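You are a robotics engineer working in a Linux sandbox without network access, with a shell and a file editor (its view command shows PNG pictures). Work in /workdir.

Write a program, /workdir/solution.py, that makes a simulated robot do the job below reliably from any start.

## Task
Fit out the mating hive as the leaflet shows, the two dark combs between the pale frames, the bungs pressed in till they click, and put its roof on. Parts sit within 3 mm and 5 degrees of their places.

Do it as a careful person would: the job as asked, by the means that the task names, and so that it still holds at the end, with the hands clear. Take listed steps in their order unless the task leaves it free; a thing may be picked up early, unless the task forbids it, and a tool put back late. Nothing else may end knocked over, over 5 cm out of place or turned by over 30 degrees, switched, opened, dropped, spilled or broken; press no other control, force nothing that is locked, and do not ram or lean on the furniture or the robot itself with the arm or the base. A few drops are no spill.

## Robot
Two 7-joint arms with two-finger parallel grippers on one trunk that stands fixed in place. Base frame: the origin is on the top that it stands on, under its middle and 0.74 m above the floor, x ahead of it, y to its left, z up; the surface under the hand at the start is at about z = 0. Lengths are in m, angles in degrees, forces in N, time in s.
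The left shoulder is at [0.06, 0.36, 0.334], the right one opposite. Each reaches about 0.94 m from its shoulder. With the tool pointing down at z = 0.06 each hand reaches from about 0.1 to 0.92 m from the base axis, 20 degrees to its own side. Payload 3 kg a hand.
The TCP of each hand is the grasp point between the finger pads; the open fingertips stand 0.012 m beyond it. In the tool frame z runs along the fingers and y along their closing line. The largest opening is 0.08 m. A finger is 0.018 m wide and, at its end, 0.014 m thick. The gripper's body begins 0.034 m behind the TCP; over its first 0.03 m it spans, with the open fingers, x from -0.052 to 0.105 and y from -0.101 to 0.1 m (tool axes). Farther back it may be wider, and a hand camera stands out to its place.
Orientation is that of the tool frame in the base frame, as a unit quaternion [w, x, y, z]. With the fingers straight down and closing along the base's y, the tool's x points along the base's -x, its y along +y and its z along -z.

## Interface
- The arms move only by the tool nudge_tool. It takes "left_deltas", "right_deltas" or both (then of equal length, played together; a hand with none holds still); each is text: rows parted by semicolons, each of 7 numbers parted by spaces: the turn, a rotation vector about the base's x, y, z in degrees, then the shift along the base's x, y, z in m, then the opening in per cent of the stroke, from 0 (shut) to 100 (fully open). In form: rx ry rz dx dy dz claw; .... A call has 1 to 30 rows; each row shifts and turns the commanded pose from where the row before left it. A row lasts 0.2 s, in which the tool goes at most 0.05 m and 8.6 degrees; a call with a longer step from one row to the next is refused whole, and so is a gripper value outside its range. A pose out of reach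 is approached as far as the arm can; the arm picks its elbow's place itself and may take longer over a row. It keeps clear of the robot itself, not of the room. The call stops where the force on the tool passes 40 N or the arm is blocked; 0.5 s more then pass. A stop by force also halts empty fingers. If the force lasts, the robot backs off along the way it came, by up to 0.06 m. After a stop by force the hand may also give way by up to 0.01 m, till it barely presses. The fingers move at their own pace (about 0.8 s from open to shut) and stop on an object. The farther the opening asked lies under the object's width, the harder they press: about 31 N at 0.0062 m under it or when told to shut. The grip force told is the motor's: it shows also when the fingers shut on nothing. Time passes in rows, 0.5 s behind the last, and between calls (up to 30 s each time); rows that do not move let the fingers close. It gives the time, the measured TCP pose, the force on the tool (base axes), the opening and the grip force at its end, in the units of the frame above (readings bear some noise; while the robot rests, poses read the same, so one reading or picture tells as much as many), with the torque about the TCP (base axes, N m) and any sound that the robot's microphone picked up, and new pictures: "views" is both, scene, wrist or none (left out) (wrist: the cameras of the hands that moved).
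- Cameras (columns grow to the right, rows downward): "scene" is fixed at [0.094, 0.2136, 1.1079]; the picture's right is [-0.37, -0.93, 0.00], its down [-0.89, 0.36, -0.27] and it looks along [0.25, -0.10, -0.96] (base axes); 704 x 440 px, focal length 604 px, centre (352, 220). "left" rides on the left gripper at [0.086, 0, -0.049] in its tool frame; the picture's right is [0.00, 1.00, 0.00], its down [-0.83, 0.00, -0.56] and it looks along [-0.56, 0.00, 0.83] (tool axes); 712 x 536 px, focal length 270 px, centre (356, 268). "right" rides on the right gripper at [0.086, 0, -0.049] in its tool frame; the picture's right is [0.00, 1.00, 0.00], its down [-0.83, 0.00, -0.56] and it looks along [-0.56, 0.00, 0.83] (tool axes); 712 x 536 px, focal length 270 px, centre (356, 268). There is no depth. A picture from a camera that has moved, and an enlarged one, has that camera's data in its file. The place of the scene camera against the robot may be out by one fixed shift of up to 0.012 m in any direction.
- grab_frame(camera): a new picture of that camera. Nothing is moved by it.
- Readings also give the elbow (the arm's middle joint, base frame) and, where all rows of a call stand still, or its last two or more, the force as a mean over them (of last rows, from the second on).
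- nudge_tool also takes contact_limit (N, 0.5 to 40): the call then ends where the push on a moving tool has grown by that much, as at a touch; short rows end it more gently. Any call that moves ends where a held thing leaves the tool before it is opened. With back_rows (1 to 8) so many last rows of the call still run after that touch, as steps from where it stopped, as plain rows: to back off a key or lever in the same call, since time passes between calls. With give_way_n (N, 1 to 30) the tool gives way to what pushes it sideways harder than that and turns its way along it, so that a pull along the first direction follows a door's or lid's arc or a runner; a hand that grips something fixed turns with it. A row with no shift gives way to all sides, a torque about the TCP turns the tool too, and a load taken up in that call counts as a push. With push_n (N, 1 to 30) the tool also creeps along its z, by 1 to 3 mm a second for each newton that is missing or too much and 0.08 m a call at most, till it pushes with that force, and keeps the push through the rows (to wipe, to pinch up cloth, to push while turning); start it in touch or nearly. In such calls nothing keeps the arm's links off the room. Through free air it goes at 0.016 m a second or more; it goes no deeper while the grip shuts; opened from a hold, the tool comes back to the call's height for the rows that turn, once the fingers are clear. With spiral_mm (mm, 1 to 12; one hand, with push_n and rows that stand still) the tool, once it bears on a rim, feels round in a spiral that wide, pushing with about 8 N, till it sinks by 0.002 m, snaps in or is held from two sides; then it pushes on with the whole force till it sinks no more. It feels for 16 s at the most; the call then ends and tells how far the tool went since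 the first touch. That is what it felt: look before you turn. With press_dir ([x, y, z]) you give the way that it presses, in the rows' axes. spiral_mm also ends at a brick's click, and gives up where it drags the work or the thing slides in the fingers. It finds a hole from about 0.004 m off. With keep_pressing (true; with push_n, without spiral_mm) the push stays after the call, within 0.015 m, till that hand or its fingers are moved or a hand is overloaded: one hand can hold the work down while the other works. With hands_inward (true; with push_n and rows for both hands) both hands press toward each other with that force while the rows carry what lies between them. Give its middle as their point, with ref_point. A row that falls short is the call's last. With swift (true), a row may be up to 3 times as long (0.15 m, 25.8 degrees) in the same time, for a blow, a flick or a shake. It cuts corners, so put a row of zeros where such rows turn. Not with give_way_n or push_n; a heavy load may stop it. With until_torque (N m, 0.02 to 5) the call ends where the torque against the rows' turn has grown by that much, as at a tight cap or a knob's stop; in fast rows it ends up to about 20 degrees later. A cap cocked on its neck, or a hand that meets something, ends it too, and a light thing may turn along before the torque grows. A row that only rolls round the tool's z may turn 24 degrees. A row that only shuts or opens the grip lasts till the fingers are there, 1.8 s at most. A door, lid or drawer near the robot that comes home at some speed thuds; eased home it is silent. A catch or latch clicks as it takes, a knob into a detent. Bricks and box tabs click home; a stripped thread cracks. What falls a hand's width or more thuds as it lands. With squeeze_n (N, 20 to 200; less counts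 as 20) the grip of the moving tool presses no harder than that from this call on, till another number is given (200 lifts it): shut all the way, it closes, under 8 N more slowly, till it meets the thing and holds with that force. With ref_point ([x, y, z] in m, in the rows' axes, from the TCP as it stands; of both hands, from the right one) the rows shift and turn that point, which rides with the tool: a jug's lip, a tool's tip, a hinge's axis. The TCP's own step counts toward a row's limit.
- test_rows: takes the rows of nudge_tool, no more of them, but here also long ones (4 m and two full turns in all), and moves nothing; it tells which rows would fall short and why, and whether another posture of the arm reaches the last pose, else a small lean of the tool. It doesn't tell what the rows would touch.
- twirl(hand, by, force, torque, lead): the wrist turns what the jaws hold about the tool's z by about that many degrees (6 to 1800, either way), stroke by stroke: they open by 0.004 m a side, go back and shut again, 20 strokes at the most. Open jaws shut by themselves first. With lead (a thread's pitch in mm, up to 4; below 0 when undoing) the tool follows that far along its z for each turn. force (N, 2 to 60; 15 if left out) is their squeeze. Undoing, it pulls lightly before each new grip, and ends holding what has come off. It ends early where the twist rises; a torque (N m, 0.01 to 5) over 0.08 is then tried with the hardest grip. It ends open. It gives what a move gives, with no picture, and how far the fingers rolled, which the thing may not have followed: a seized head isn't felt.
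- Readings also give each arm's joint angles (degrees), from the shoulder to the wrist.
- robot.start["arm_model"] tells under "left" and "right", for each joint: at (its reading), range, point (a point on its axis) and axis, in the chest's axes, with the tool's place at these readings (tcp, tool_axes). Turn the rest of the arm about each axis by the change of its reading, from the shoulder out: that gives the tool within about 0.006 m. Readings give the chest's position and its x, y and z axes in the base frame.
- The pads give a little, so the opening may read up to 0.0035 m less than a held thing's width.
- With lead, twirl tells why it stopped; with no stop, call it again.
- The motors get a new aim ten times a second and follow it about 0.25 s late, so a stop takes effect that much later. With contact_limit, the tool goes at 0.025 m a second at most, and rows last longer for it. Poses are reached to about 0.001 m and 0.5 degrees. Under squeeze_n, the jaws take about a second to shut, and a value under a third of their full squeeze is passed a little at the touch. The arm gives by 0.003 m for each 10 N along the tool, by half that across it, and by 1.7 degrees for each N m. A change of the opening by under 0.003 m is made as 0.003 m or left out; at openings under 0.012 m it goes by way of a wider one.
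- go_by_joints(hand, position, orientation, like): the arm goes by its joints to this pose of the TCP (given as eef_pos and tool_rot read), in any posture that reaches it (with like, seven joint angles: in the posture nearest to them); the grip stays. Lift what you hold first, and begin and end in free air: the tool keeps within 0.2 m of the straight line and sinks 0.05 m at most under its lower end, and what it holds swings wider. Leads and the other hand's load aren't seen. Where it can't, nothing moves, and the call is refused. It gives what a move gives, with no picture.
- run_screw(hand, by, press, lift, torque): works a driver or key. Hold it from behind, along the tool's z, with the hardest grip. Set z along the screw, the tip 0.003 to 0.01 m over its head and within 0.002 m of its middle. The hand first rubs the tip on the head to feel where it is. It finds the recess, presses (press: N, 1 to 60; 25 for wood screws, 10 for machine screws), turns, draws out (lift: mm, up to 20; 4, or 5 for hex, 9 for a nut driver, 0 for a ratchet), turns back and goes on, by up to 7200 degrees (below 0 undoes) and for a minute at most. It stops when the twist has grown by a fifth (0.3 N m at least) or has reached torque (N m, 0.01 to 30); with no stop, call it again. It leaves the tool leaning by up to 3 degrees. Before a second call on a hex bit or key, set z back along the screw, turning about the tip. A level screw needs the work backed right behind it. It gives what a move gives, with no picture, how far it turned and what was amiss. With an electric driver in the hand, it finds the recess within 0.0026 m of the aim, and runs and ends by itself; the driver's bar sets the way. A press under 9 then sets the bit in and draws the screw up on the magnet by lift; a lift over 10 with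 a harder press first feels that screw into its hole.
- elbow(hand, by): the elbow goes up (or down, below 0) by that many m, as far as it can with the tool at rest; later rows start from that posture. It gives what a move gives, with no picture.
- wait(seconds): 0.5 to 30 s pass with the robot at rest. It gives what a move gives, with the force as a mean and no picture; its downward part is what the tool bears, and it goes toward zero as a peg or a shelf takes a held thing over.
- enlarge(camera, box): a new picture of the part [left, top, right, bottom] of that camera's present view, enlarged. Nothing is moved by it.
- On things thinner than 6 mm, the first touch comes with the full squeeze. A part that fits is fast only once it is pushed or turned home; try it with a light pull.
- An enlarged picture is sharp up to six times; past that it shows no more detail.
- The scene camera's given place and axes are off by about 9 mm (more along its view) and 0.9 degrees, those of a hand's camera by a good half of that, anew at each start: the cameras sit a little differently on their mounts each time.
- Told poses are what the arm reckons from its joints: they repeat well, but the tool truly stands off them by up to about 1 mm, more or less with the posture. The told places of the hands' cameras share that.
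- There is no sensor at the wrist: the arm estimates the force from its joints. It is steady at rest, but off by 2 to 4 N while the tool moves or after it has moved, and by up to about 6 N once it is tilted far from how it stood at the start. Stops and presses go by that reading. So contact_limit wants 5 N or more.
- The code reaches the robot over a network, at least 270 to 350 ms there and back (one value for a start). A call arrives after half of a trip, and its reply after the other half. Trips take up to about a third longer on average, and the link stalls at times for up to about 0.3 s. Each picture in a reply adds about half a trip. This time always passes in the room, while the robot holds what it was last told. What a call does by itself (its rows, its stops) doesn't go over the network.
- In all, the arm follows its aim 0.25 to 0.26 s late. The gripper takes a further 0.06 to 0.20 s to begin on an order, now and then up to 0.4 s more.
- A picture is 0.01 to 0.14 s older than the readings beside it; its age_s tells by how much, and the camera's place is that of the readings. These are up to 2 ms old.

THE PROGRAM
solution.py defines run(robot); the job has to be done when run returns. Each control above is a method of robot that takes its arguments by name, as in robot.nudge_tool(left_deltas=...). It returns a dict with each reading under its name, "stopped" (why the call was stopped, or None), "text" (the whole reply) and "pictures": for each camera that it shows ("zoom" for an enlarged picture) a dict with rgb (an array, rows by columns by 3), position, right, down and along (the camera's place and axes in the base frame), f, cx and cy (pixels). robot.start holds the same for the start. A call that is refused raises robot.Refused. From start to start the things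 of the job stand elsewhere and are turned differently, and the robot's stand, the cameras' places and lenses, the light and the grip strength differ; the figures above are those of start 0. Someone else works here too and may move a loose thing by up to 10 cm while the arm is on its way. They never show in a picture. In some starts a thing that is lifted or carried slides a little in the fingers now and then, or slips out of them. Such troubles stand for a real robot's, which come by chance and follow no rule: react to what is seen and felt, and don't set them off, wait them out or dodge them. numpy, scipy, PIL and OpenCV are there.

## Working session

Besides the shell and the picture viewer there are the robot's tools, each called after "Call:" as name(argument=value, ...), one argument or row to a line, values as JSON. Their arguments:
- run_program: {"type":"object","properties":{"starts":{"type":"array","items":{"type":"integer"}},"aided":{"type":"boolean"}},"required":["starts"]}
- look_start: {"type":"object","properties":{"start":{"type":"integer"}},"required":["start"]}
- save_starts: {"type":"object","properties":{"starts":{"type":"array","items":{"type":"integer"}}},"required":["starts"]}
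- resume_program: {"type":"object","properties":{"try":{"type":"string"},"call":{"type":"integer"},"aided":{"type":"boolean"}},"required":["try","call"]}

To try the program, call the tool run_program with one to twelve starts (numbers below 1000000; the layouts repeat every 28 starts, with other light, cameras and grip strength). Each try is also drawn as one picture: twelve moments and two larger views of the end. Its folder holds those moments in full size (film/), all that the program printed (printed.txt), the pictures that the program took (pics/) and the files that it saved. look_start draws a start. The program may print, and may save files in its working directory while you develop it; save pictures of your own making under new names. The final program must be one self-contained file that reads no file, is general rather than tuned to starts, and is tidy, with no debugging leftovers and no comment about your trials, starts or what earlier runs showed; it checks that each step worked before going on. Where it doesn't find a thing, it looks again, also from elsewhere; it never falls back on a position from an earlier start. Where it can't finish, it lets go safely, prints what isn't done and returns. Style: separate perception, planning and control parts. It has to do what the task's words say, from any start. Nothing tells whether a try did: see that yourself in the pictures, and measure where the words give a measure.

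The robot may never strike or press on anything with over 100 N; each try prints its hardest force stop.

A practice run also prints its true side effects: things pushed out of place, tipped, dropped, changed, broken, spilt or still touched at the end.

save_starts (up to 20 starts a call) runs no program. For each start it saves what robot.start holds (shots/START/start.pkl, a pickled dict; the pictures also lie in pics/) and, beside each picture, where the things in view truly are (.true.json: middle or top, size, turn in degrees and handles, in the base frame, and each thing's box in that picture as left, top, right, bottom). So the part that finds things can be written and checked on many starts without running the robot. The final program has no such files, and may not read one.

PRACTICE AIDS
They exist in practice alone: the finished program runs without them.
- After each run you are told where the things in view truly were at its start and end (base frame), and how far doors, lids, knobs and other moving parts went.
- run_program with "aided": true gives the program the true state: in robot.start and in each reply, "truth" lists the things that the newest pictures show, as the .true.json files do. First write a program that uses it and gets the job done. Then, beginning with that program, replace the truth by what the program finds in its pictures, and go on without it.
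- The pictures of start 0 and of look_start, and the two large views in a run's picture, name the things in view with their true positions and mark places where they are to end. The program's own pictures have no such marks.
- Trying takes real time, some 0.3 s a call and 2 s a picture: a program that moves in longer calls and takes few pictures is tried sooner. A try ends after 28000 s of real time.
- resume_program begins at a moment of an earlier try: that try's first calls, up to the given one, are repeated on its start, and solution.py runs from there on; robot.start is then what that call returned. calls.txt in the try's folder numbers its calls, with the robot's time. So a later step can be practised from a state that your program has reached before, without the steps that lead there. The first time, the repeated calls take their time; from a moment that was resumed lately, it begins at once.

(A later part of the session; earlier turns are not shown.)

```bash
cd /workdir; cat src/d_detect.py src/e_arm.py
```

```text
class Search:
    """Looks for one shape in some views, by its colours first and then by its edges."""

    def __init__(self, shape, views, screens):
        self.shape, self.views, self.screens = shape, views, screens
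        self.ranges = [view.cast(screens)[0] for view in views]

    def colour_scores(self, poses):
        """For each pose, how well the shape's colours are there and its main colour is not all round it."""
        rest, (around, one, two) = self.shape.resting(poses[0]), self.shape.surround
        kinds = np.r_[rest.materials, [""] * len(around)]
        materials = np.where(kinds == "", self.shape.material, kinds)
        rotations, places = poses[:, :3, :3], poses[:, None, :3, 3]
        world = np.vstack([rest.points, around]) @ rotations.transpose(0, 2, 1) + places
        sums, counts = np.zeros((2,) + world.shape[:2])
        for view, ranges in zip(self.views, self.ranges):
            eyes, pixels = (view.eye - places) @ rotations, view.project(world)
            facing = (unit(eyes - rest.points) * rest.normals).sum(2) > 0.15
            outline = (((eyes - around) * one).sum(2) > 0) != (((eyes - around) * two).sum(2) > 0)
            likeness, lead = view.suits(pixels.transpose(1, 0, 2), materials).T, view.lead(world, pixels, ranges)
            explained = lead < np.where(kinds == "", 1.0, 0.02)
            weights = np.hstack([facing, outline]) * (lead > 0) * (1 - likeness * explained)
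            sums += weights * np.abs(likeness - (kinds == ""))
            counts += weights
        means = {kind: (sums[:, kinds == kind].sum(1) + 1.5) / (counts[:, kinds == kind].sum(1) + 4.0)
                 for kind in set(kinds)}
        return means.pop("") * np.mean(list(means.values()), axis=0)

    def _seeds(self, rest, low, high, step):
        """Poses on a grid, wherever there is room and the views show the colour of the shape's middle."""
        mark = apply(rest.pose, rest.mark)
        spots = np.dstack(np.meshgrid(*(np.arange(a, b, step) for a, b in zip(low, high)), mark[2]))
        votes, voters = np.zeros((2,) + spots.shape[:2])
        for view, ranges in zip(self.views, self.ranges):
            pixels = view.project(spots)
            seen = view.lead(spots, pixels, ranges) > 0.02
            votes += seen * cv2.dilate(sample(view.likeness(rest.mark_material), pixels) * seen, np.ones((3, 3))) / 255
            voters += seen
        spots = spots[votes > 0.5 * np.maximum(voters, 1)]
        spots = spots[~self.screens.hide(np.array([0, 0, 100.0]), spots * [1, 1, 0] + [0, 0, 0.03])]
        turns = [turn("z", yaw) @ shift(*-mark) @ rest.pose for yaw in range(0, 360 // self.shape.symmetry, 15)]
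        poses = np.tile(turns, (len(spots), 1, 1))
        poses[:, :3, 3] += np.repeat(spots, len(turns), axis=0)
        return poses

    def _climb(self, pose, step):
        """The pose near a seed whose colours suit best, and its score."""
        random, middle = np.random.default_rng(0), apply(pose, self.shape.middle)
        for width in (1.0, 0.6, 0.3):
            twists = width * random.standard_normal((50, 3)) * (step, step, np.radians(7))
            twists[0] = 0
            moves = np.tile(np.eye(4), (len(twists), 1, 1))
            moves[:, :3, :3], moves[:, :2, 3] = about("z", twists[:, 2]), twists[:, :2]
            poses = shift(*middle) @ moves @ shift(*-middle) @ pose
            scores = self.colour_scores(poses)
            pose = poses[scores.argmax()]
        return pose, scores.max()

    def _peaks(self, poses, scores, count):
        """The best of some poses that lie well apart from each other and not inside another thing."""
        ends = np.array(self.shape.extent) @ poses[:, :3, :3].transpose(0, 2, 1) + poses[:, None, :3, 3]
        radius = max(0.02, 0.15 * np.linalg.norm(np.ptp(self.shape.extent, axis=0)))
        left, peaks = np.array(scores), []
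        while len(peaks) < count and left.max() > max(0.2, 0.6 * scores[peaks].max(initial=0)):
            index = left.argmax()
            free = self.shape.bulk.at(poses[index]).clearance(self.screens) > -15 * MM
            left[np.linalg.norm(ends - ends[index], axis=2).max(1) < (radius if free else radius / 2)] = 0
            peaks += [index] * int(free)
        return peaks

    def settle(self, pose, sigma):
        """Fit the edges from a pose and rate the result by edges and colours."""
        fit = fit_edges(self.shape, pose, self.views, self.screens, upright_frame(self.shape, pose), sigma)
        if self.screens.distance(apply(fit.pose, [self.shape.middle]))[0] > 0:
            fit.colour = self.colour_scores(fit.pose[None])[0]
        return fit

    def best(self, low, high, sigma):
        """The best fit of the shape, lying as it can, with its middle in a rectangle of the table."""
        step = np.clip(np.median(np.ptp(self.shape.extent, axis=0)) / 12, 7 * MM, 20 * MM)
        leads, best = [], Fit(np.eye(4))
        for seeds in filter(len, (self._seeds(rest, low, high, step) for rest in self.shape.rests)):
            scores = np.concatenate([self.colour_scores(seeds[i:i + 1000]) for i in range(0, len(seeds), 1000)])
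            leads += [self._climb(seeds[index], step) for index in self._peaks(seeds, scores, 8)]
        for index in self._peaks(*columns(leads), 6) if leads else ():
            pose, score = leads[index]
            for wider in (1, 2.5) if score > 0.7 * best.colour * best.sure else ():
                fit = self.settle(pose, np.array(sigma) * [wider, wider, 1, 1, 1, wider])
                best = max(best, fit, key=Fit.rank)
                if fit.support > 0.8 or best.support > 0.8:
                    break
        return best


class FreeSearch:
    """Looks for a shape that may lie in any way, where its colours show and the known things don't explain them."""

    FLIPS = Rotation.create_group("O").as_matrix()

    def __init__(self, thing, views, scene):
        self.shape, self.views, self.screens = thing.shape, views, scene.screens([thing])
        self.random = np.random.default_rng(0)
        self.size = np.linalg.norm(np.ptp(self.shape.extent, axis=0))
        materials, self.kinds = np.unique(self.shape.skin.materials, return_inverse=True)
        (boxes, paints), self.ranges, self.gains = scene.paint([thing]), [], []
        for view in views:
            ranges, met = view.cast(Boxes.join([boxes, scene.leaflet.boxes]) if scene.leaflet.pose is not None else boxes)
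            likeness = {name: cv2.blur(view.likeness(name), (3, 3))[::3, ::3] / 255 for name in {*materials, *paints}}
            explained = np.where((met < 0) | (met >= len(paints)), 1.0, 0.3)
            for name in set(paints):
                painted = np.isin(met, np.nonzero(np.array(paints) == name)).astype(np.uint8)
                explained = np.maximum(explained, cv2.dilate(painted, np.ones((3, 3))) * likeness[name])
            self.ranges.append(ranges)
            self.gains.append(np.dstack([likeness[name] - explained for name in materials]))

    def scores(self, poses):
        """For each pose, the share of the views that its colours newly explain, less the share that they contradict."""
        skin, rotations, places = self.shape.skin, poses[:, :3, :3], poses[:, None, :3, 3]
        world = skin.points @ rotations.transpose(0, 2, 1) + places
        total = -0.3 * len(self.views) * np.clip(-world[..., 2] / 0.01, 0, 1).sum(1)
        for view, ranges, gains in zip(self.views, self.ranges, self.gains):
            eyes, pixels = ((view.eye - places) @ rotations)[:, 0] - self.shape.middle, view.project(world)
            weights = np.maximum(eyes @ skin.normals.T, 0) * skin.exposed(unit(eyes))
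            weights *= (view.lead(world, pixels, ranges) > -3 * MM) * 0.12 / (eyes ** 2).sum(1, keepdims=True) ** 1.5
            total += (weights * gains[(*view.cells(pixels), self.kinds)]).sum(1)
        return total / len(skin.points) / len(self.views)

    def _placed(self, rotations, points, pivots):
        """The poses that put pivots of the shape at points."""
        poses = np.tile(np.eye(4), (len(rotations), 1, 1))
        poses[:, :3, :3], poses[:, :3, 3] = rotations, points - (rotations @ pivots[..., None])[..., 0]
        return poses

    def _seeds(self, low, high, count=5000):
        """Poses of any turn through the points at which most views show something new in the shape's colours."""
        spots = np.stack(np.meshgrid(*(np.arange(a, b, 0.009) for a, b in zip((*low, 0.005), (*high, 0.2)))), axis=-1)
        spots, votes, voters = spots.reshape(-1, 3), 0.0, 1.0
        for view, ranges, gains in zip(self.views, self.ranges, self.gains):
            pixels = view.project(spots)
            seen = view.lead(spots, pixels, ranges) > 0
            votes, voters = votes + seen * gains.max(2)[view.cells(pixels)], voters + seen
        spots = spots[np.argsort(-votes / voters)[:int(10 + 0.3 * (self.size / 0.009) ** 2)]]
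        pivots = (self.random.choice(self.shape.skin.points, count) + self.shape.middle) / 2
        rotations = Rotation.from_quat(self.random.standard_normal((count, 4))).as_matrix()
        return self._placed(rotations, self.random.choice(spots, count), pivots)

    def _best_of(self, poses, count):
        scores = np.concatenate([self.scores(poses[i:i + 1000]) for i in range(0, len(poses), 1000)])
        return poses[np.argsort(-scores)[:count]]

    def _climb(self, poses, widths, brood=24):
        """Each pose moved on by random steps, of so many degrees and as far at its ends, that raise its score."""
        for width in np.radians(widths):
            steps = width * self.random.standard_normal((2, len(poses), brood, 3)) * (np.arange(brood) > 0)[:, None]
            turns, shifts = (steps * self.random.uniform(0.2, 1, (2, len(poses), brood, 1))).reshape(2, -1, 3)
            parents = np.repeat(poses, brood, axis=0)
            middles = parents[:, :3] @ np.r_[self.shape.middle, 1] + shifts * (0.25 * self.size + 0.005)
            young = self._placed(Rotation.from_rotvec(turns).as_matrix() @ parents[:, :3, :3], middles, self.shape.middle)
            poses = young[self.scores(young).reshape(-1, brood).argmax(1) + brood * np.arange(len(poses))]
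        return poses

    def settle(self, pose, sigma):
        fit = fit_edges(self.shape, pose, self.views, self.screens, upright_frame(self.shape, pose), sigma)
        fit.colour = self.scores(fit.pose[None])[0]
        return fit

    def best(self, low, high, hints, sigma):
        """The best fit of the shape over a rectangle of the table, or at one of some likely poses; or None."""
        poses = self._climb(self._best_of(self._seeds(low, high), 50), (30, 25, 20, 15))
        poses = self._climb(self._best_of(poses, 12), (20, 15, 10, 7, 5))
        flipped = [self._placed(pose[:3, :3] @ self.FLIPS, apply(pose, self.shape.middle), self.shape.middle)
                   for pose in self._best_of(poses, 2)]
        poses = self._climb(self._best_of(np.vstack([poses, *flipped]), 24), (15, 10, 7, 5, 4, 3, 2))
        poses = np.vstack([self._best_of(poses, 12), self._best_of(np.array(hints), 2)])
        scores = self.scores(poses)
        fits = [self.settle(pose, sigma) for pose in poses[scores > 0.6 * scores.max()]]
        fits = [fit for fit in fits if fit.support > 0.68 and fit.count >= 40 and fit.colour > 0]
        return max(fits, key=lambda fit: fit.evidence * fit.colour, default=None)


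class Watch:
    """Keeps the scene in step with what the pictures show."""

    # How far a pose may be off, in mm along and degrees about x, y and z.
    LYING = (3, 3, 1, 0.3, 0.3, 2)
    STANDING = (3, 3, 3, 1.5, 1.5, 2)
    STEADY = (1.5, 1.5, 1, 0.15, 0.15, 0.3)
    NUDGED = (6, 6, 1, 0.15, 0.15, 3)
    HELD = ((2, 0.5, 2, 0.6, 3, 0.6), (8, 0.7, 8, 1, 12, 1), (14, 1.5, 14, 3, 16, 3))
    LOOSE = ((4, 4, 4, 3, 3, 3), (8, 8, 8, 8, 8, 8))

    def __init__(self, scene):
        self.scene = scene

    def _search(self, thing, views):
        riders = self.scene.fitted if thing is self.scene.hive else []
        return Search(thing.shape, views, self.scene.screens([thing, *riders]))

    def first_sight_of_hive(self, views):
        """Find the hive before the cameras are aligned, when each view has to stand alone."""
        fits = [self._search(self.scene.hive, [view]).best((0.15, -0.6), (0.7, 0.6), (6, 6, 3, 0.5, 0.5, 3))
                for view in views]
        best = max(fits, key=lambda fit: fit.quality)
        if best.clear and best.quality > 0.2:
            self.scene.hive.pose, self.scene.centre = best.pose, best.pose[:3, 3] * [1, 1, 0]

    def find(self, thing, views, near=None):
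        """Search for a thing all over the table, or near a point. Its pose is None if it isn't seen."""
        scene = self.scene
        low, high = scene.work_area() if near is None else (near[:2] - 0.22, near[:2] + 0.22)
        fit = self._search(thing, views).best(low, high, self.LYING)
        pose = fit.pose if fit.sure else None
        if thing.lost_at is not None and thing in scene.parts and len(views) > 1:
            seats = [scene.hive.pose @ part.seat for part in scene.parts]
            fallen = FreeSearch(thing, views, scene).best(low, high, seats, self.LOOSE[0])
            if fallen and (pose is None or fit.evidence < 0.85 * fallen.evidence):
                pose = fallen.pose
        scene.set_pose(thing, pose)

    def _settle(self, search, thing):
        lying = thing.shape.is_at_rest(thing.pose) and thing.pose[2, 3] < 5 * MM
        return search.settle(thing.pose, self.LYING if lying else self.STANDING)

    def follow(self, thing, view):
        """Measure a thing anew, searching round its place if it may have left. Returns whether it is seen."""
        search, middle = self._search(thing, [view]), thing.middle[:2]
        fit = self._settle(search, thing)
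        seen = fit.sharp or fit.sure or fit.support > 0.7 and fit.count >= 60
        if not fit.sharp:
            rival = search.best(middle - 0.14, middle + 0.14, self.LYING)
            if rival.sure and (not seen or rival.support > fit.support + 0.1):
                fit, seen = rival, True
        self.scene.set_pose(thing, fit.pose if seen else None)
        return seen

    def notice_changes(self, views, skip=()):
        """Search anew for the things that are in plain view but not at their places. Returns those."""
        gone = []
        for thing in self.scene.known([*skip, *self.scene.fitted]):
            fit = self._settle(self._search(thing, views), thing)
            if fit.count > 0.15 * len(thing.shape.edges[0]) and fit.support < 0.45 and fit.colour < 0.45:
                gone.append(thing)
        for thing in gone:
            thing.lose()
        for thing in gone:
            self.find(thing, views, thing.lost_at)
        return gone

    def steady_pose(self, thing, view, screens):
        """The pose of a thing that should stand still as this view shows it, or as known if it is hidden; or None."""
        screens, frame = Boxes.join([screens, self.scene.screens([thing])]), upright_frame(thing.shape, thing.pose)
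        fit = fit_edges(thing.shape, thing.pose, [view], screens, frame, self.STEADY)
        if fit.count < 20:
            return thing.pose
        if fit.support < 0.75:
            nudged = fit_edges(thing.shape, thing.pose, [view], screens, frame, self.NUDGED)
            fit = nudged if nudged.sharp and nudged.count >= 60 else fit
        if thing is self.scene.hive and fit.sharp and fit.count >= 100 and not close(fit.pose, thing.pose, 3 * MM, 1):
            self.scene.set_pose(thing, fit.pose)
        return fit.pose if fit.clear else None

    def free_pose(self, shape, pose, view, frame, sigmas, skip=()):
        """The pose of a thing in a hand or in the hive, tried with growing freedom, or None."""
        best = Fit(pose)
        for sigma in sigmas:
            fit = fit_edges(shape, pose, [view], self.scene.screens(skip), frame, sigma)
            best = fit if fit.support > best.support + 0.05 else best
            if best.support > 0.8:
                break
        return best.pose if best.clear else None


# =====================================================================================
# Planning
# =====================================================================================

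class Arm:
    """The kinematics of one arm. Joint angles are given as the robot reads them."""

    UPPER = np.array([0.0825, 0, 0.316])
    FORE = np.array([-0.0825, 0, 0.384])
    WRIST = np.array([-0.088, 0, 0.207])
    RADII = np.array([0.1, 0.083, 0.062, 0.062, 0.062, 0.062, 0.06, 0.06, 0.062, 0.062, 0.058, 0.058, 0.055,
                      0.06, 0.052, 0.052])
    TRUNK = slice(0, 8)
    LIMB = slice(6, None)
    STRAIN_LIMIT = 7.0
    ROLLS = np.radians(np.arange(-207.0, 118.0, 2.0))

    def __init__(self, model, chest):
        self.shoulder = np.array(model["point"][0]) + chest
        self.limits = np.array(model["range"])
        mirror = np.sign(model["axis"][0][2])
        self.signs = np.array([mirror, 1, mirror, 1, mirror, 1, mirror])

    def links(self, joints):
        """The orientations of the seven links, for one posture or many."""
        angles = np.radians(np.asarray(joints) * self.signs)
        return list(itertools.accumulate((about(axis, angles[..., i]) for i, axis in enumerate("zyzyzyz")), np.matmul))

    def tool(self, joints):
        links = self.links(joints)
        pose = np.tile(np.eye(4), np.shape(joints)[:-1] + (1, 1))
        pose[..., :3, 3] = self.shoulder + links[2] @ self.UPPER + links[3] @ self.FORE + links[5] @ self.WRIST
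        pose[..., :3, :3] = links[6]
        return pose

    def spheres(self, joints):
        """Centres of the spheres (of RADII) that cover the arm from its foot to its wrist."""
        links = self.links(joints)
        elbow = self.shoulder + links[2] @ self.UPPER
        wrist, shoulder = elbow + links[3] @ self.FORE, self.shoulder + 0 * elbow
        side = self.signs[0] * links[4][..., 1]
        return np.stack([shoulder - [0, 0, 0.3], shoulder - [0, 0, 0.2], shoulder - [0, 0, 0.11],
                         shoulder + 0.07 * links[1][..., 1], shoulder - 0.07 * links[1][..., 1],
                         shoulder + 0.1 * links[1][..., 2], shoulder + 0.19 * links[1][..., 2],
                         shoulder + 0.27 * links[1][..., 2], elbow + 0.055 * links[3][..., 1],
                         elbow - 0.055 * links[3][..., 1], wrist - 0.28 * links[3][..., 2],
                         wrist - 0.19 * links[3][..., 2], wrist - 0.1 * links[3][..., 2] + 0.06 * side, wrist,
                         wrist + 0.07 * side, wrist + links[5] @ [-0.088, 0, -0.03]], axis=-2)

    def follow(self, joints, poses):
        """The postures that track poses with the least joint motion, as the arm does, from several first postures."""
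        path = []
        for pose in poses:
            for _ in range(2):
                links = self.links(joints)
                upper, fore, wrist = links[2] @ self.UPPER, links[3] @ self.FORE, links[5] @ self.WRIST
                levers = np.stack([upper + fore + wrist] * 3 + [fore + wrist, wrist, wrist, 0 * wrist], axis=1)
                axes = np.stack([link[..., 1 if i % 2 else 2] for i, link in enumerate(links)], axis=1)
                jacobian = np.concatenate([np.cross(axes, levers), axes], axis=2) * self.signs[:, None]
                twist = Rotation.from_matrix(pose[:3, :3] @ links[6].transpose(0, 2, 1)).as_rotvec()
                error = np.hstack([pose[:3, 3] - self.shoulder - levers[:, 0], twist])[..., None]
                damped = jacobian.transpose(0, 2, 1) @ jacobian + 1e-5 * np.eye(6)
                joints = joints + np.degrees(jacobian @ np.linalg.solve(damped, error))[..., 0]
            path.append(joints)
        return np.stack(path, axis=1)

    def postures(self, tool):
        """All postures within the joints' ranges that put the tool at a pose."""
        roll = np.tile(self.ROLLS * self.signs[6], 2)
        hand = tool[:3, :3] @ about("z", -roll)
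        back = (self.shoulder - tool[:3, 3]) @ hand + self.WRIST
        upper, fore = np.linalg.norm(self.UPPER), np.linalg.norm(self.FORE)
        straight = np.arctan2(self.UPPER[0], self.UPPER[2]) - np.arctan2(self.FORE[0], self.FORE[2])
        with np.errstate(invalid="ignore", divide="ignore"):
            bend = straight + np.arccos(((back ** 2).sum(1) - upper ** 2 - fore ** 2) / (2 * upper * fore))
            seen = -(about("y", -bend) @ self.UPPER + self.FORE)
            twist = np.arcsin(-back[:, 1] / seen[:, 0])
        twist[len(self.ROLLS):] = np.pi - twist[len(self.ROLLS):]
        nod = np.arctan2(seen[:, 0] * np.cos(twist), seen[:, 2]) - np.arctan2(back[:, 0], back[:, 2])
        top = hand @ about("y", -nod) @ about("z", -twist) @ about("y", -bend)
        lean = np.arccos(np.clip(top[:, 2, 2], -1, 1))
        solutions = [np.stack([np.arctan2(s * top[:, 1, 2], s * top[:, 0, 2]), s * lean,
                               np.arctan2(s * top[:, 2, 1], -s * top[:, 2, 0]), bend, twist, nod, roll], axis=1)
                     for s in (1, -1)]
        joints = np.degrees(np.vstack(solutions)) * self.signs
        middle = self.limits.mean(1)
        joints = middle + wrap(joints - middle)
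        return joints[((joints > self.limits[:, 0]) & (joints < self.limits[:, 1])).all(1)]

    def strain(self, joints):
        """How awkward postures are: near a joint's end, the elbow swung or low, the wrist flipped."""
        room = np.minimum(joints - self.limits[:, 0], self.limits[:, 1] - joints)
        room[..., 3] = np.minimum(2.5 * room[..., 3], 1.5 * (joints[..., 3] - 35))
        links = self.links(joints)
        elbow_height = (links[2] @ self.UPPER)[..., 2]
        return (12 * np.exp(-np.maximum(room, -50) / 8).sum(-1) + 2 * links[3][..., 2, 1] ** 2
                + (joints[..., 2] / 100) ** 2 + (joints[..., 4] / 100) ** 2
                + 30 * np.maximum(0.15 - elbow_height, 0) + np.maximum(20 - joints[..., 5], 0) / 10)

    def easy_postures(self, tool, count=8):
        """The easiest postures for a pose that differ well from each other."""
        joints = self.postures(tool)
        strain = self.strain(joints)
        chosen = []
        for index in np.argsort(strain)[:(strain < self.STRAIN_LIMIT).sum()]:
            if len(chosen) < count and all(np.abs(joints[index] - other).max() > 15 for other in chosen):
                chosen.append(joints[index])
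        return np.array(chosen).reshape(-1, 7)
```

```bash
cd /workdir; sed -n 1,290p src/f_planner.py
```

```text
@dataclass
class Grasp:
    hold: Hold
    tool: np.ndarray  # the tool's pose in the thing's frame
    cost: float

    @property
    def opening(self):
        return (self.hold.width + self.hold.spare) * MM


@dataclass
class Stroke:
    """A way of the tool, in straight legs, between a thing and free air."""
    way: list  # the tool's poses from the contact to the entry
    path: np.ndarray  # the postures along it
    rest: np.ndarray  # the other arm's posture meanwhile
    cost: float

    @property
    def contact(self):
        return self.way[0]

    @property
    def entry(self):
        return self.way[-1]


@dataclass
class Meeting:
    """The other hand takes a thing over."""
    grasp: Grasp
    arrive: Stroke = None
    leave: Stroke = None


@dataclass
class Slide:
    """One hand presses on a thing and moves it over the table."""
    hand: object
    stroke: Stroke
    motion: np.ndarray
    cost: float


@dataclass
class Transfer:
    """One hand takes a thing and sets it down at a target."""
    hand: object
    grasp: Grasp
    cost: float
    final: bool = True  # whether the target is the part's seat
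    pick: Stroke = None  # None if the hand has it already
    meeting: Meeting = None
    place: Stroke = None
    target: np.ndarray = None


def tool_down(position, yaw, tilt=0.0):
    """The fingers down; a tilt above 0 lifts the camera's side."""
    return shift(*position) @ turn("z", yaw) @ turn("y", 180 + tilt)


def tool_for_view(mount, target, yaw, pitch, distance):
    """The tool pose that aims its camera at a point, pitched from straight down toward the yaw."""
    tool = tool_down((0, 0, 0), yaw, np.degrees(np.arccos(mount[2, 2])) - pitch)
    return shift(*(target - apply(tool @ mount, [0, 0, distance]))) @ tool


def fingertip_reach(tilt):
    """How far the lowest corner of tilted fingers lies under the TCP."""
    return (12 * np.cos(np.radians(tilt)) + 9 * np.sin(np.radians(abs(tilt)))) * MM


def grasps(holds, pose):
    """The ways to pinch a thing from above, where the closing line isn't too steep."""
    for hold in holds:
        closing, point = pose[:3, :3] @ hold.axis, apply(pose, np.array(hold.point) * MM)
        down, fingers = unit(closing[2] * closing - Z), finger_boxes((hold.width + hold.spare) * MM)
        for flip, tilt in itertools.product(hold.flips, hold.tilts) if abs(closing[2]) < 0.75 else ():
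            tool = shift(*point - fingertip_reach(tilt) * down) @ from_axes(flip * closing, down) @ turn("y", tilt)
            depth = min(hold.depth * MM, (fingers.at(tool).corners()[:, 2].min() - 0.7 * MM) / -down[2])
            if depth > MM:
                yield Grasp(hold, inverse(pose) @ shift(*depth * down) @ tool,
                            hold.cost + (tilt / 22) ** 2 + (tilt < 0) * 0.3)


def release_height(part, grasp):
    """How far over its seat the fingers have to let a part go."""
    tips = finger_boxes(grasp.opening).at(part.seat @ grasp.tool).corners()[:, 2].min()
    return max(part.finger_floor * MM - tips, 0.0)


def sphere_gap(boxes, centres, radii):
    distances = boxes.distance(centres.reshape(-1, 3)).reshape(centres.shape[:-1])
    return (distances - radii).min()


def shortest_path(nodes, passable):
    """The indices of the shortest chain of postures from the first to the second, or None."""
    queue, settled = [(0.0, [0])], set()
    while queue:
        _, path = heapq.heappop(queue)
        here = path[-1]
        if here in settled or here and not passable(path[-2], here):
            continue
        if here == 1:
            return path
        settled.add(here)
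        for onward in set(range(len(nodes))) - settled:
            length = np.abs(np.diff(nodes[path + [onward, 1]], axis=0)).max(1).sum()
            heapq.heappush(queue, (length + 30 * len(path), path + [onward]))
    return None


class Planner:
    """Finds postures, ways and grasps that keep clear of the things and of the robot itself."""

    CARRY_HEIGHT = 0.27
    EASY = 7.0  # the cost of a transfer up to which no detour is sought

    def __init__(self, scene, hands):
        self.scene, self.hands = scene, hands
        self.random = np.random.default_rng(0)
        self.failures = []  # hands and contacts of the strokes that went wrong in the present step
        self.endings = {}  # for a part, the ways to seat it after a hand-over

    def other(self, hand):
        return next(other for other in self.hands if other is not hand)

    # ----- clearance

    def gaps(self, hand, postures, body, obstacles, rest):
        """The least gap of an arm to the things, and that of it and its hand to the robot."""
        other = self.other(hand)
        mine, theirs = hand.arm.spheres(postures), other.arm.spheres(rest)
        my_hand, their_hand = body.along(hand.arm.tool(postures)), other.body.at(other.arm.tool(rest))
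        radii, limb, trunk = Arm.RADII, Arm.LIMB, Arm.TRUNK
        between = np.linalg.norm(mine[:, :, None] - theirs, axis=3) - radii[:, None] - radii
        own = min(sphere_gap(body, apply(inverse(tool), centres[trunk]), radii[trunk])
                  for tool, centres in zip(hand.arm.tool(postures), mine))
        return np.array([sphere_gap(obstacles, mine[:, limb], radii[limb]),
                         min(sphere_gap(their_hand, mine[:, limb], radii[limb]), between.min(), own,
                             sphere_gap(my_hand, theirs, radii), my_hand.clearance(their_hand))])

    def stroke(self, hand, way, opening, obstacles, rests=None):
        """The easiest postures for a way of the tool, given from the contact back to the entry, or None."""
        poses = way[:1] + [pose for a, b in zip(way, way[1:]) for pose in line(a, b, step=0.025)]
        fingers = finger_boxes(opening).along(poses).clearance(obstacles)
        palm = PALM.along(poses).clearance(obstacles)
        first = hand.arm.easy_postures(way[0]) if fingers > 0 and palm > 2 * MM else []
        if not len(first):
            return None
        paths = hand.arm.follow(first, poses)
        strains = hand.arm.strain(paths).max(1) + np.maximum(np.ptp(paths, axis=1).max(1) - 40, 0) / 15
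        tightness = 3 * np.exp(-palm / 0.005) + np.exp(-fingers / 0.002)
        tightness += 1.5 * sum(who is hand and close(failed, way[0], 0.04, 20) for who, failed in self.failures)
        rests = rests or (self.rest(self.other(hand)), self.rest(self.other(hand), way[0]))
        best = None
        for index in np.argsort(strains)[:(strains < Arm.STRAIN_LIMIT).sum()]:
            for effort, rest in enumerate(rests):
                cost = strains[index] + tightness + effort
                if best is None or cost + 0.4 < best.cost:
                    room = self.gaps(hand, paths[index], hand_boxes(opening), obstacles, rest)
                    cost += 4 * np.exp(-room.min() / 0.012)
                    if (room > (5 * MM, 2 * MM)).all() and (best is None or cost < best.cost):
                        best = Stroke(way, paths[index], rest, cost)
        return best

    # ----- ways through free air

    def rest(self, hand, work=None):
        """A posture in which an idle arm is out of the way; with work, its shoulder turns its slim side there."""
        side, shoulder = hand.side, hand.arm.shoulder
        offset = [0.32, side * max(side * (self.scene.centre[1] - shoulder[1]) + 0.45, 0.0), 0.08]
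        if work is None:
            return hand.arm.easy_postures(tool_down(shoulder + offset, heading(offset)))[0]
        inward = np.clip(-0.65 * side * heading(work[:3, 3] - shoulder), -10, 60)
        return np.array([inward, -20, -inward - max(abs(heading(offset)), 35), 115, 0, 80, 0])

    def posture(self, hand, tools):
        """The easiest clear posture for any of several tool poses, and that pose."""
        obstacles, rest = self.scene.obstacles([hand.load]), self.other(hand).joints
        options = [(hand.arm.strain(joints) + np.abs(joints - hand.joints).max() / 150, joints, tool)
                   for tool in tools if hand.body.at(tool).clearance(obstacles) >= 0.025
                   for joints in hand.arm.easy_postures(tool, 3)]
        for _, joints, tool in sorted(options, key=lambda option: option[0]):
            if self.gaps(hand, joints[None], hand.body, obstacles, rest).min() > 0.025:
                return joints, tool
        raise Trouble(f"the {hand.name} arm has no clear posture there")

    def viewpoint(self, hand, target, yaws, pitches, distances):
        """The easiest posture and tool pose among some ways of looking at a point."""
        return self.posture(hand, [tool_for_view(hand.mount, np.array(target), *way)
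                                   for way in itertools.product(yaws, pitches, distances)])

    def leg_gaps(self, hand, start, end, obstacles, pits):
        """The least gaps to the things and to the robot on the straight way in joint space."""
        postures = np.linspace(start, end, 3 + int(np.abs(end - start).max() / 4))
        tools = hand.arm.tool(postures)
        places = tools[:, :3, 3]
        if (np.linalg.norm(places - np.linspace(places[0], places[-1], len(places)), axis=1).max() > 0.16
                or places[:, 2].min() < min(places[0, 2], places[-1, 2]) - 0.035
                or any(pit.distance(hand.load_middles(tools)).min() < 0 for pit in pits)):
            return -np.ones(2)
        room = hand.body.along(tools).clearance(obstacles)
        if room < -0.02:
            return -np.ones(2)
        return np.minimum(self.gaps(hand, postures, hand.body, obstacles, self.other(hand).joints), [room, 1])

    def vias(self, hand, ends, pits):
        """Postures to pass through: first some beside the ends and round the pits, then batches of random ones."""
        tools, beside = hand.arm.tool(ends), []
        corners = np.vstack([np.zeros((0, 3))] + [pit.grown(0.035).corners()[::2] for pit in pits])
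        corners[:, 2] = tools[:, 2, 3].max()
        for end, tool in zip(ends, tools):
            offsets = [(0, 0, 0.08), (0, 0, 0.18), (0.1, 0, 0.1), (-0.1, 0, 0.1), (0, 0.15, 0.02), (0, -0.15, 0.02),
                       (0, 0.15, 0.12), (0, -0.15, 0.12), (0.05, 0.1, 0.05), (0.05, -0.1, 0.05), *corners - tool[:3, 3]]
            beside += [hand.arm.follow(end[None], line(tool, shift(*by) @ tool, step=0.05))[0, -1] for by in offsets]
        yield beside + [ends.mean(0)] + ([] if self.scene.centre is None else [self.rest(hand)])
        for _ in range(1 if pits else 3):
            shares = np.clip(self.random.uniform(-0.5, 1.5, (40, 1)), 0, 1)
            scatter = self.random.uniform(5, 25, (40, 1)) * self.random.standard_normal((40, 7))
            yield ends[0] + shares * (ends[1] - ends[0]) + scatter

    def route_round(self, hand, goal, pits):
        """Postures by which an arm gets to a goal while its load keeps off some pits, or None."""
        obstacles, nodes = self.scene.obstacles([hand.load]), [np.array(hand.joints), goal]

        @lru_cache(None)
        def room(one, two):
            return self.leg_gaps(hand, nodes[one], nodes[two], obstacles, pits)

        def passable(one, two):
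            tightest = np.minimum(room(one, one), room(two, two))
            return (room(one, two) >= np.minimum(0.023, tightest - 0.2 * np.abs(tightest) - 0.5 * MM)).all()

        if room(1, 1).min() < MM:
            return None
        if passable(0, 1):
            return [goal]
        for vias in self.vias(hand, np.array(nodes), pits):
            nodes += [via for via in vias if hand.arm.strain(via) < 1.5 * Arm.STRAIN_LIMIT
                      and self.leg_gaps(hand, via, via, obstacles, pits).min() > 0.015]
            path = shortest_path(np.array(nodes), passable)
            if path:
                return [nodes[index] for index in path[1:]]
        return None

    def route(self, hand, goal):
        """Postures by which an arm gets to a goal; a load goes round the open hive where it can."""
        ends = hand.arm.tool(np.array([hand.joints, goal]))
        pits = [pit for pit in (self.scene.pits(hand.load) if hand.load else [])
                if pit.distance(hand.load_middles(ends)).min() > 0]
        route = pits and self.route_round(hand, goal, pits) or self.route_round(hand, goal, [])
        if not route:
            raise OutOfReach(f"the {hand.name} arm has no clear way")
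        return route

    # ----- taking and setting down

    def lifts(self, way, least_rise):
        """A way led on to the height for carrying or, with a penalty, less high: the robot may be in its own way."""
        rises = max(self.CARRY_HEIGHT - way[-1][2, 3], least_rise), least_rise
        return [(penalty, way + [raised(way[-1], rise)]) for penalty, rise in zip((0, 2), rises)]

    def ways_to_seat(self, part, grasp, seat):
        """Ways with penalties. A part that may sink comes in along the hive, lined up with it; the gate before it."""
        drop, hive = release_height(part, grasp), self.scene.hive.pose
        way = [raised(seat @ grasp.tool, height) for height in (drop, part.stops[0] * MM)]
        runs = np.array([-1, 1]) * (HIVE.extent[1][1] + part.shape.extent[1][1] + 0.035) - part.seat[1, 3]
        legs = [(3 * (abs(run) - 0.08), (0, run, 0)) for run in runs] * part.may_sink
        if part.standoff:
            way.append(shift(*0.01 * Z - part.standoff * MM * hive[:3, 0]) @ way[-1])
            legs += [(penalty + 0.7, leg + 0.035 * Z) for penalty, leg in legs] + [(0.7, (-0.04, 0, 0.05))]
            above, level = self.lifts(way, 0.01)[:1], [(0, way)]
        else:
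            above = level = self.lifts(way, max(HIVE_RIM + 20 - part.seat[2, 3] / MM - part.stops[0], 20) * MM)
        return ([(penalty + 2.5 * part.may_sink, way) for penalty, way in above]
                + [(penalty + extra, way + [shift(*hive[:3, :3] @ leg) @ way[-1]])
                   for penalty, way in level for extra, leg in legs])

    def easiest(self, hand, ways, opening, obstacles):
        """The easiest stroke on any of some ways with penalties, or None."""
        best = None
        for penalty, way in sorted(ways, key=lambda entry: entry[0]):
            stroke = None if best and best.cost < penalty + 3 else self.stroke(hand, way, opening, obstacles)
            if stroke and (best is None or stroke.cost + penalty < best.cost):
                best = replace(stroke, cost=stroke.cost + penalty)
        return best
```

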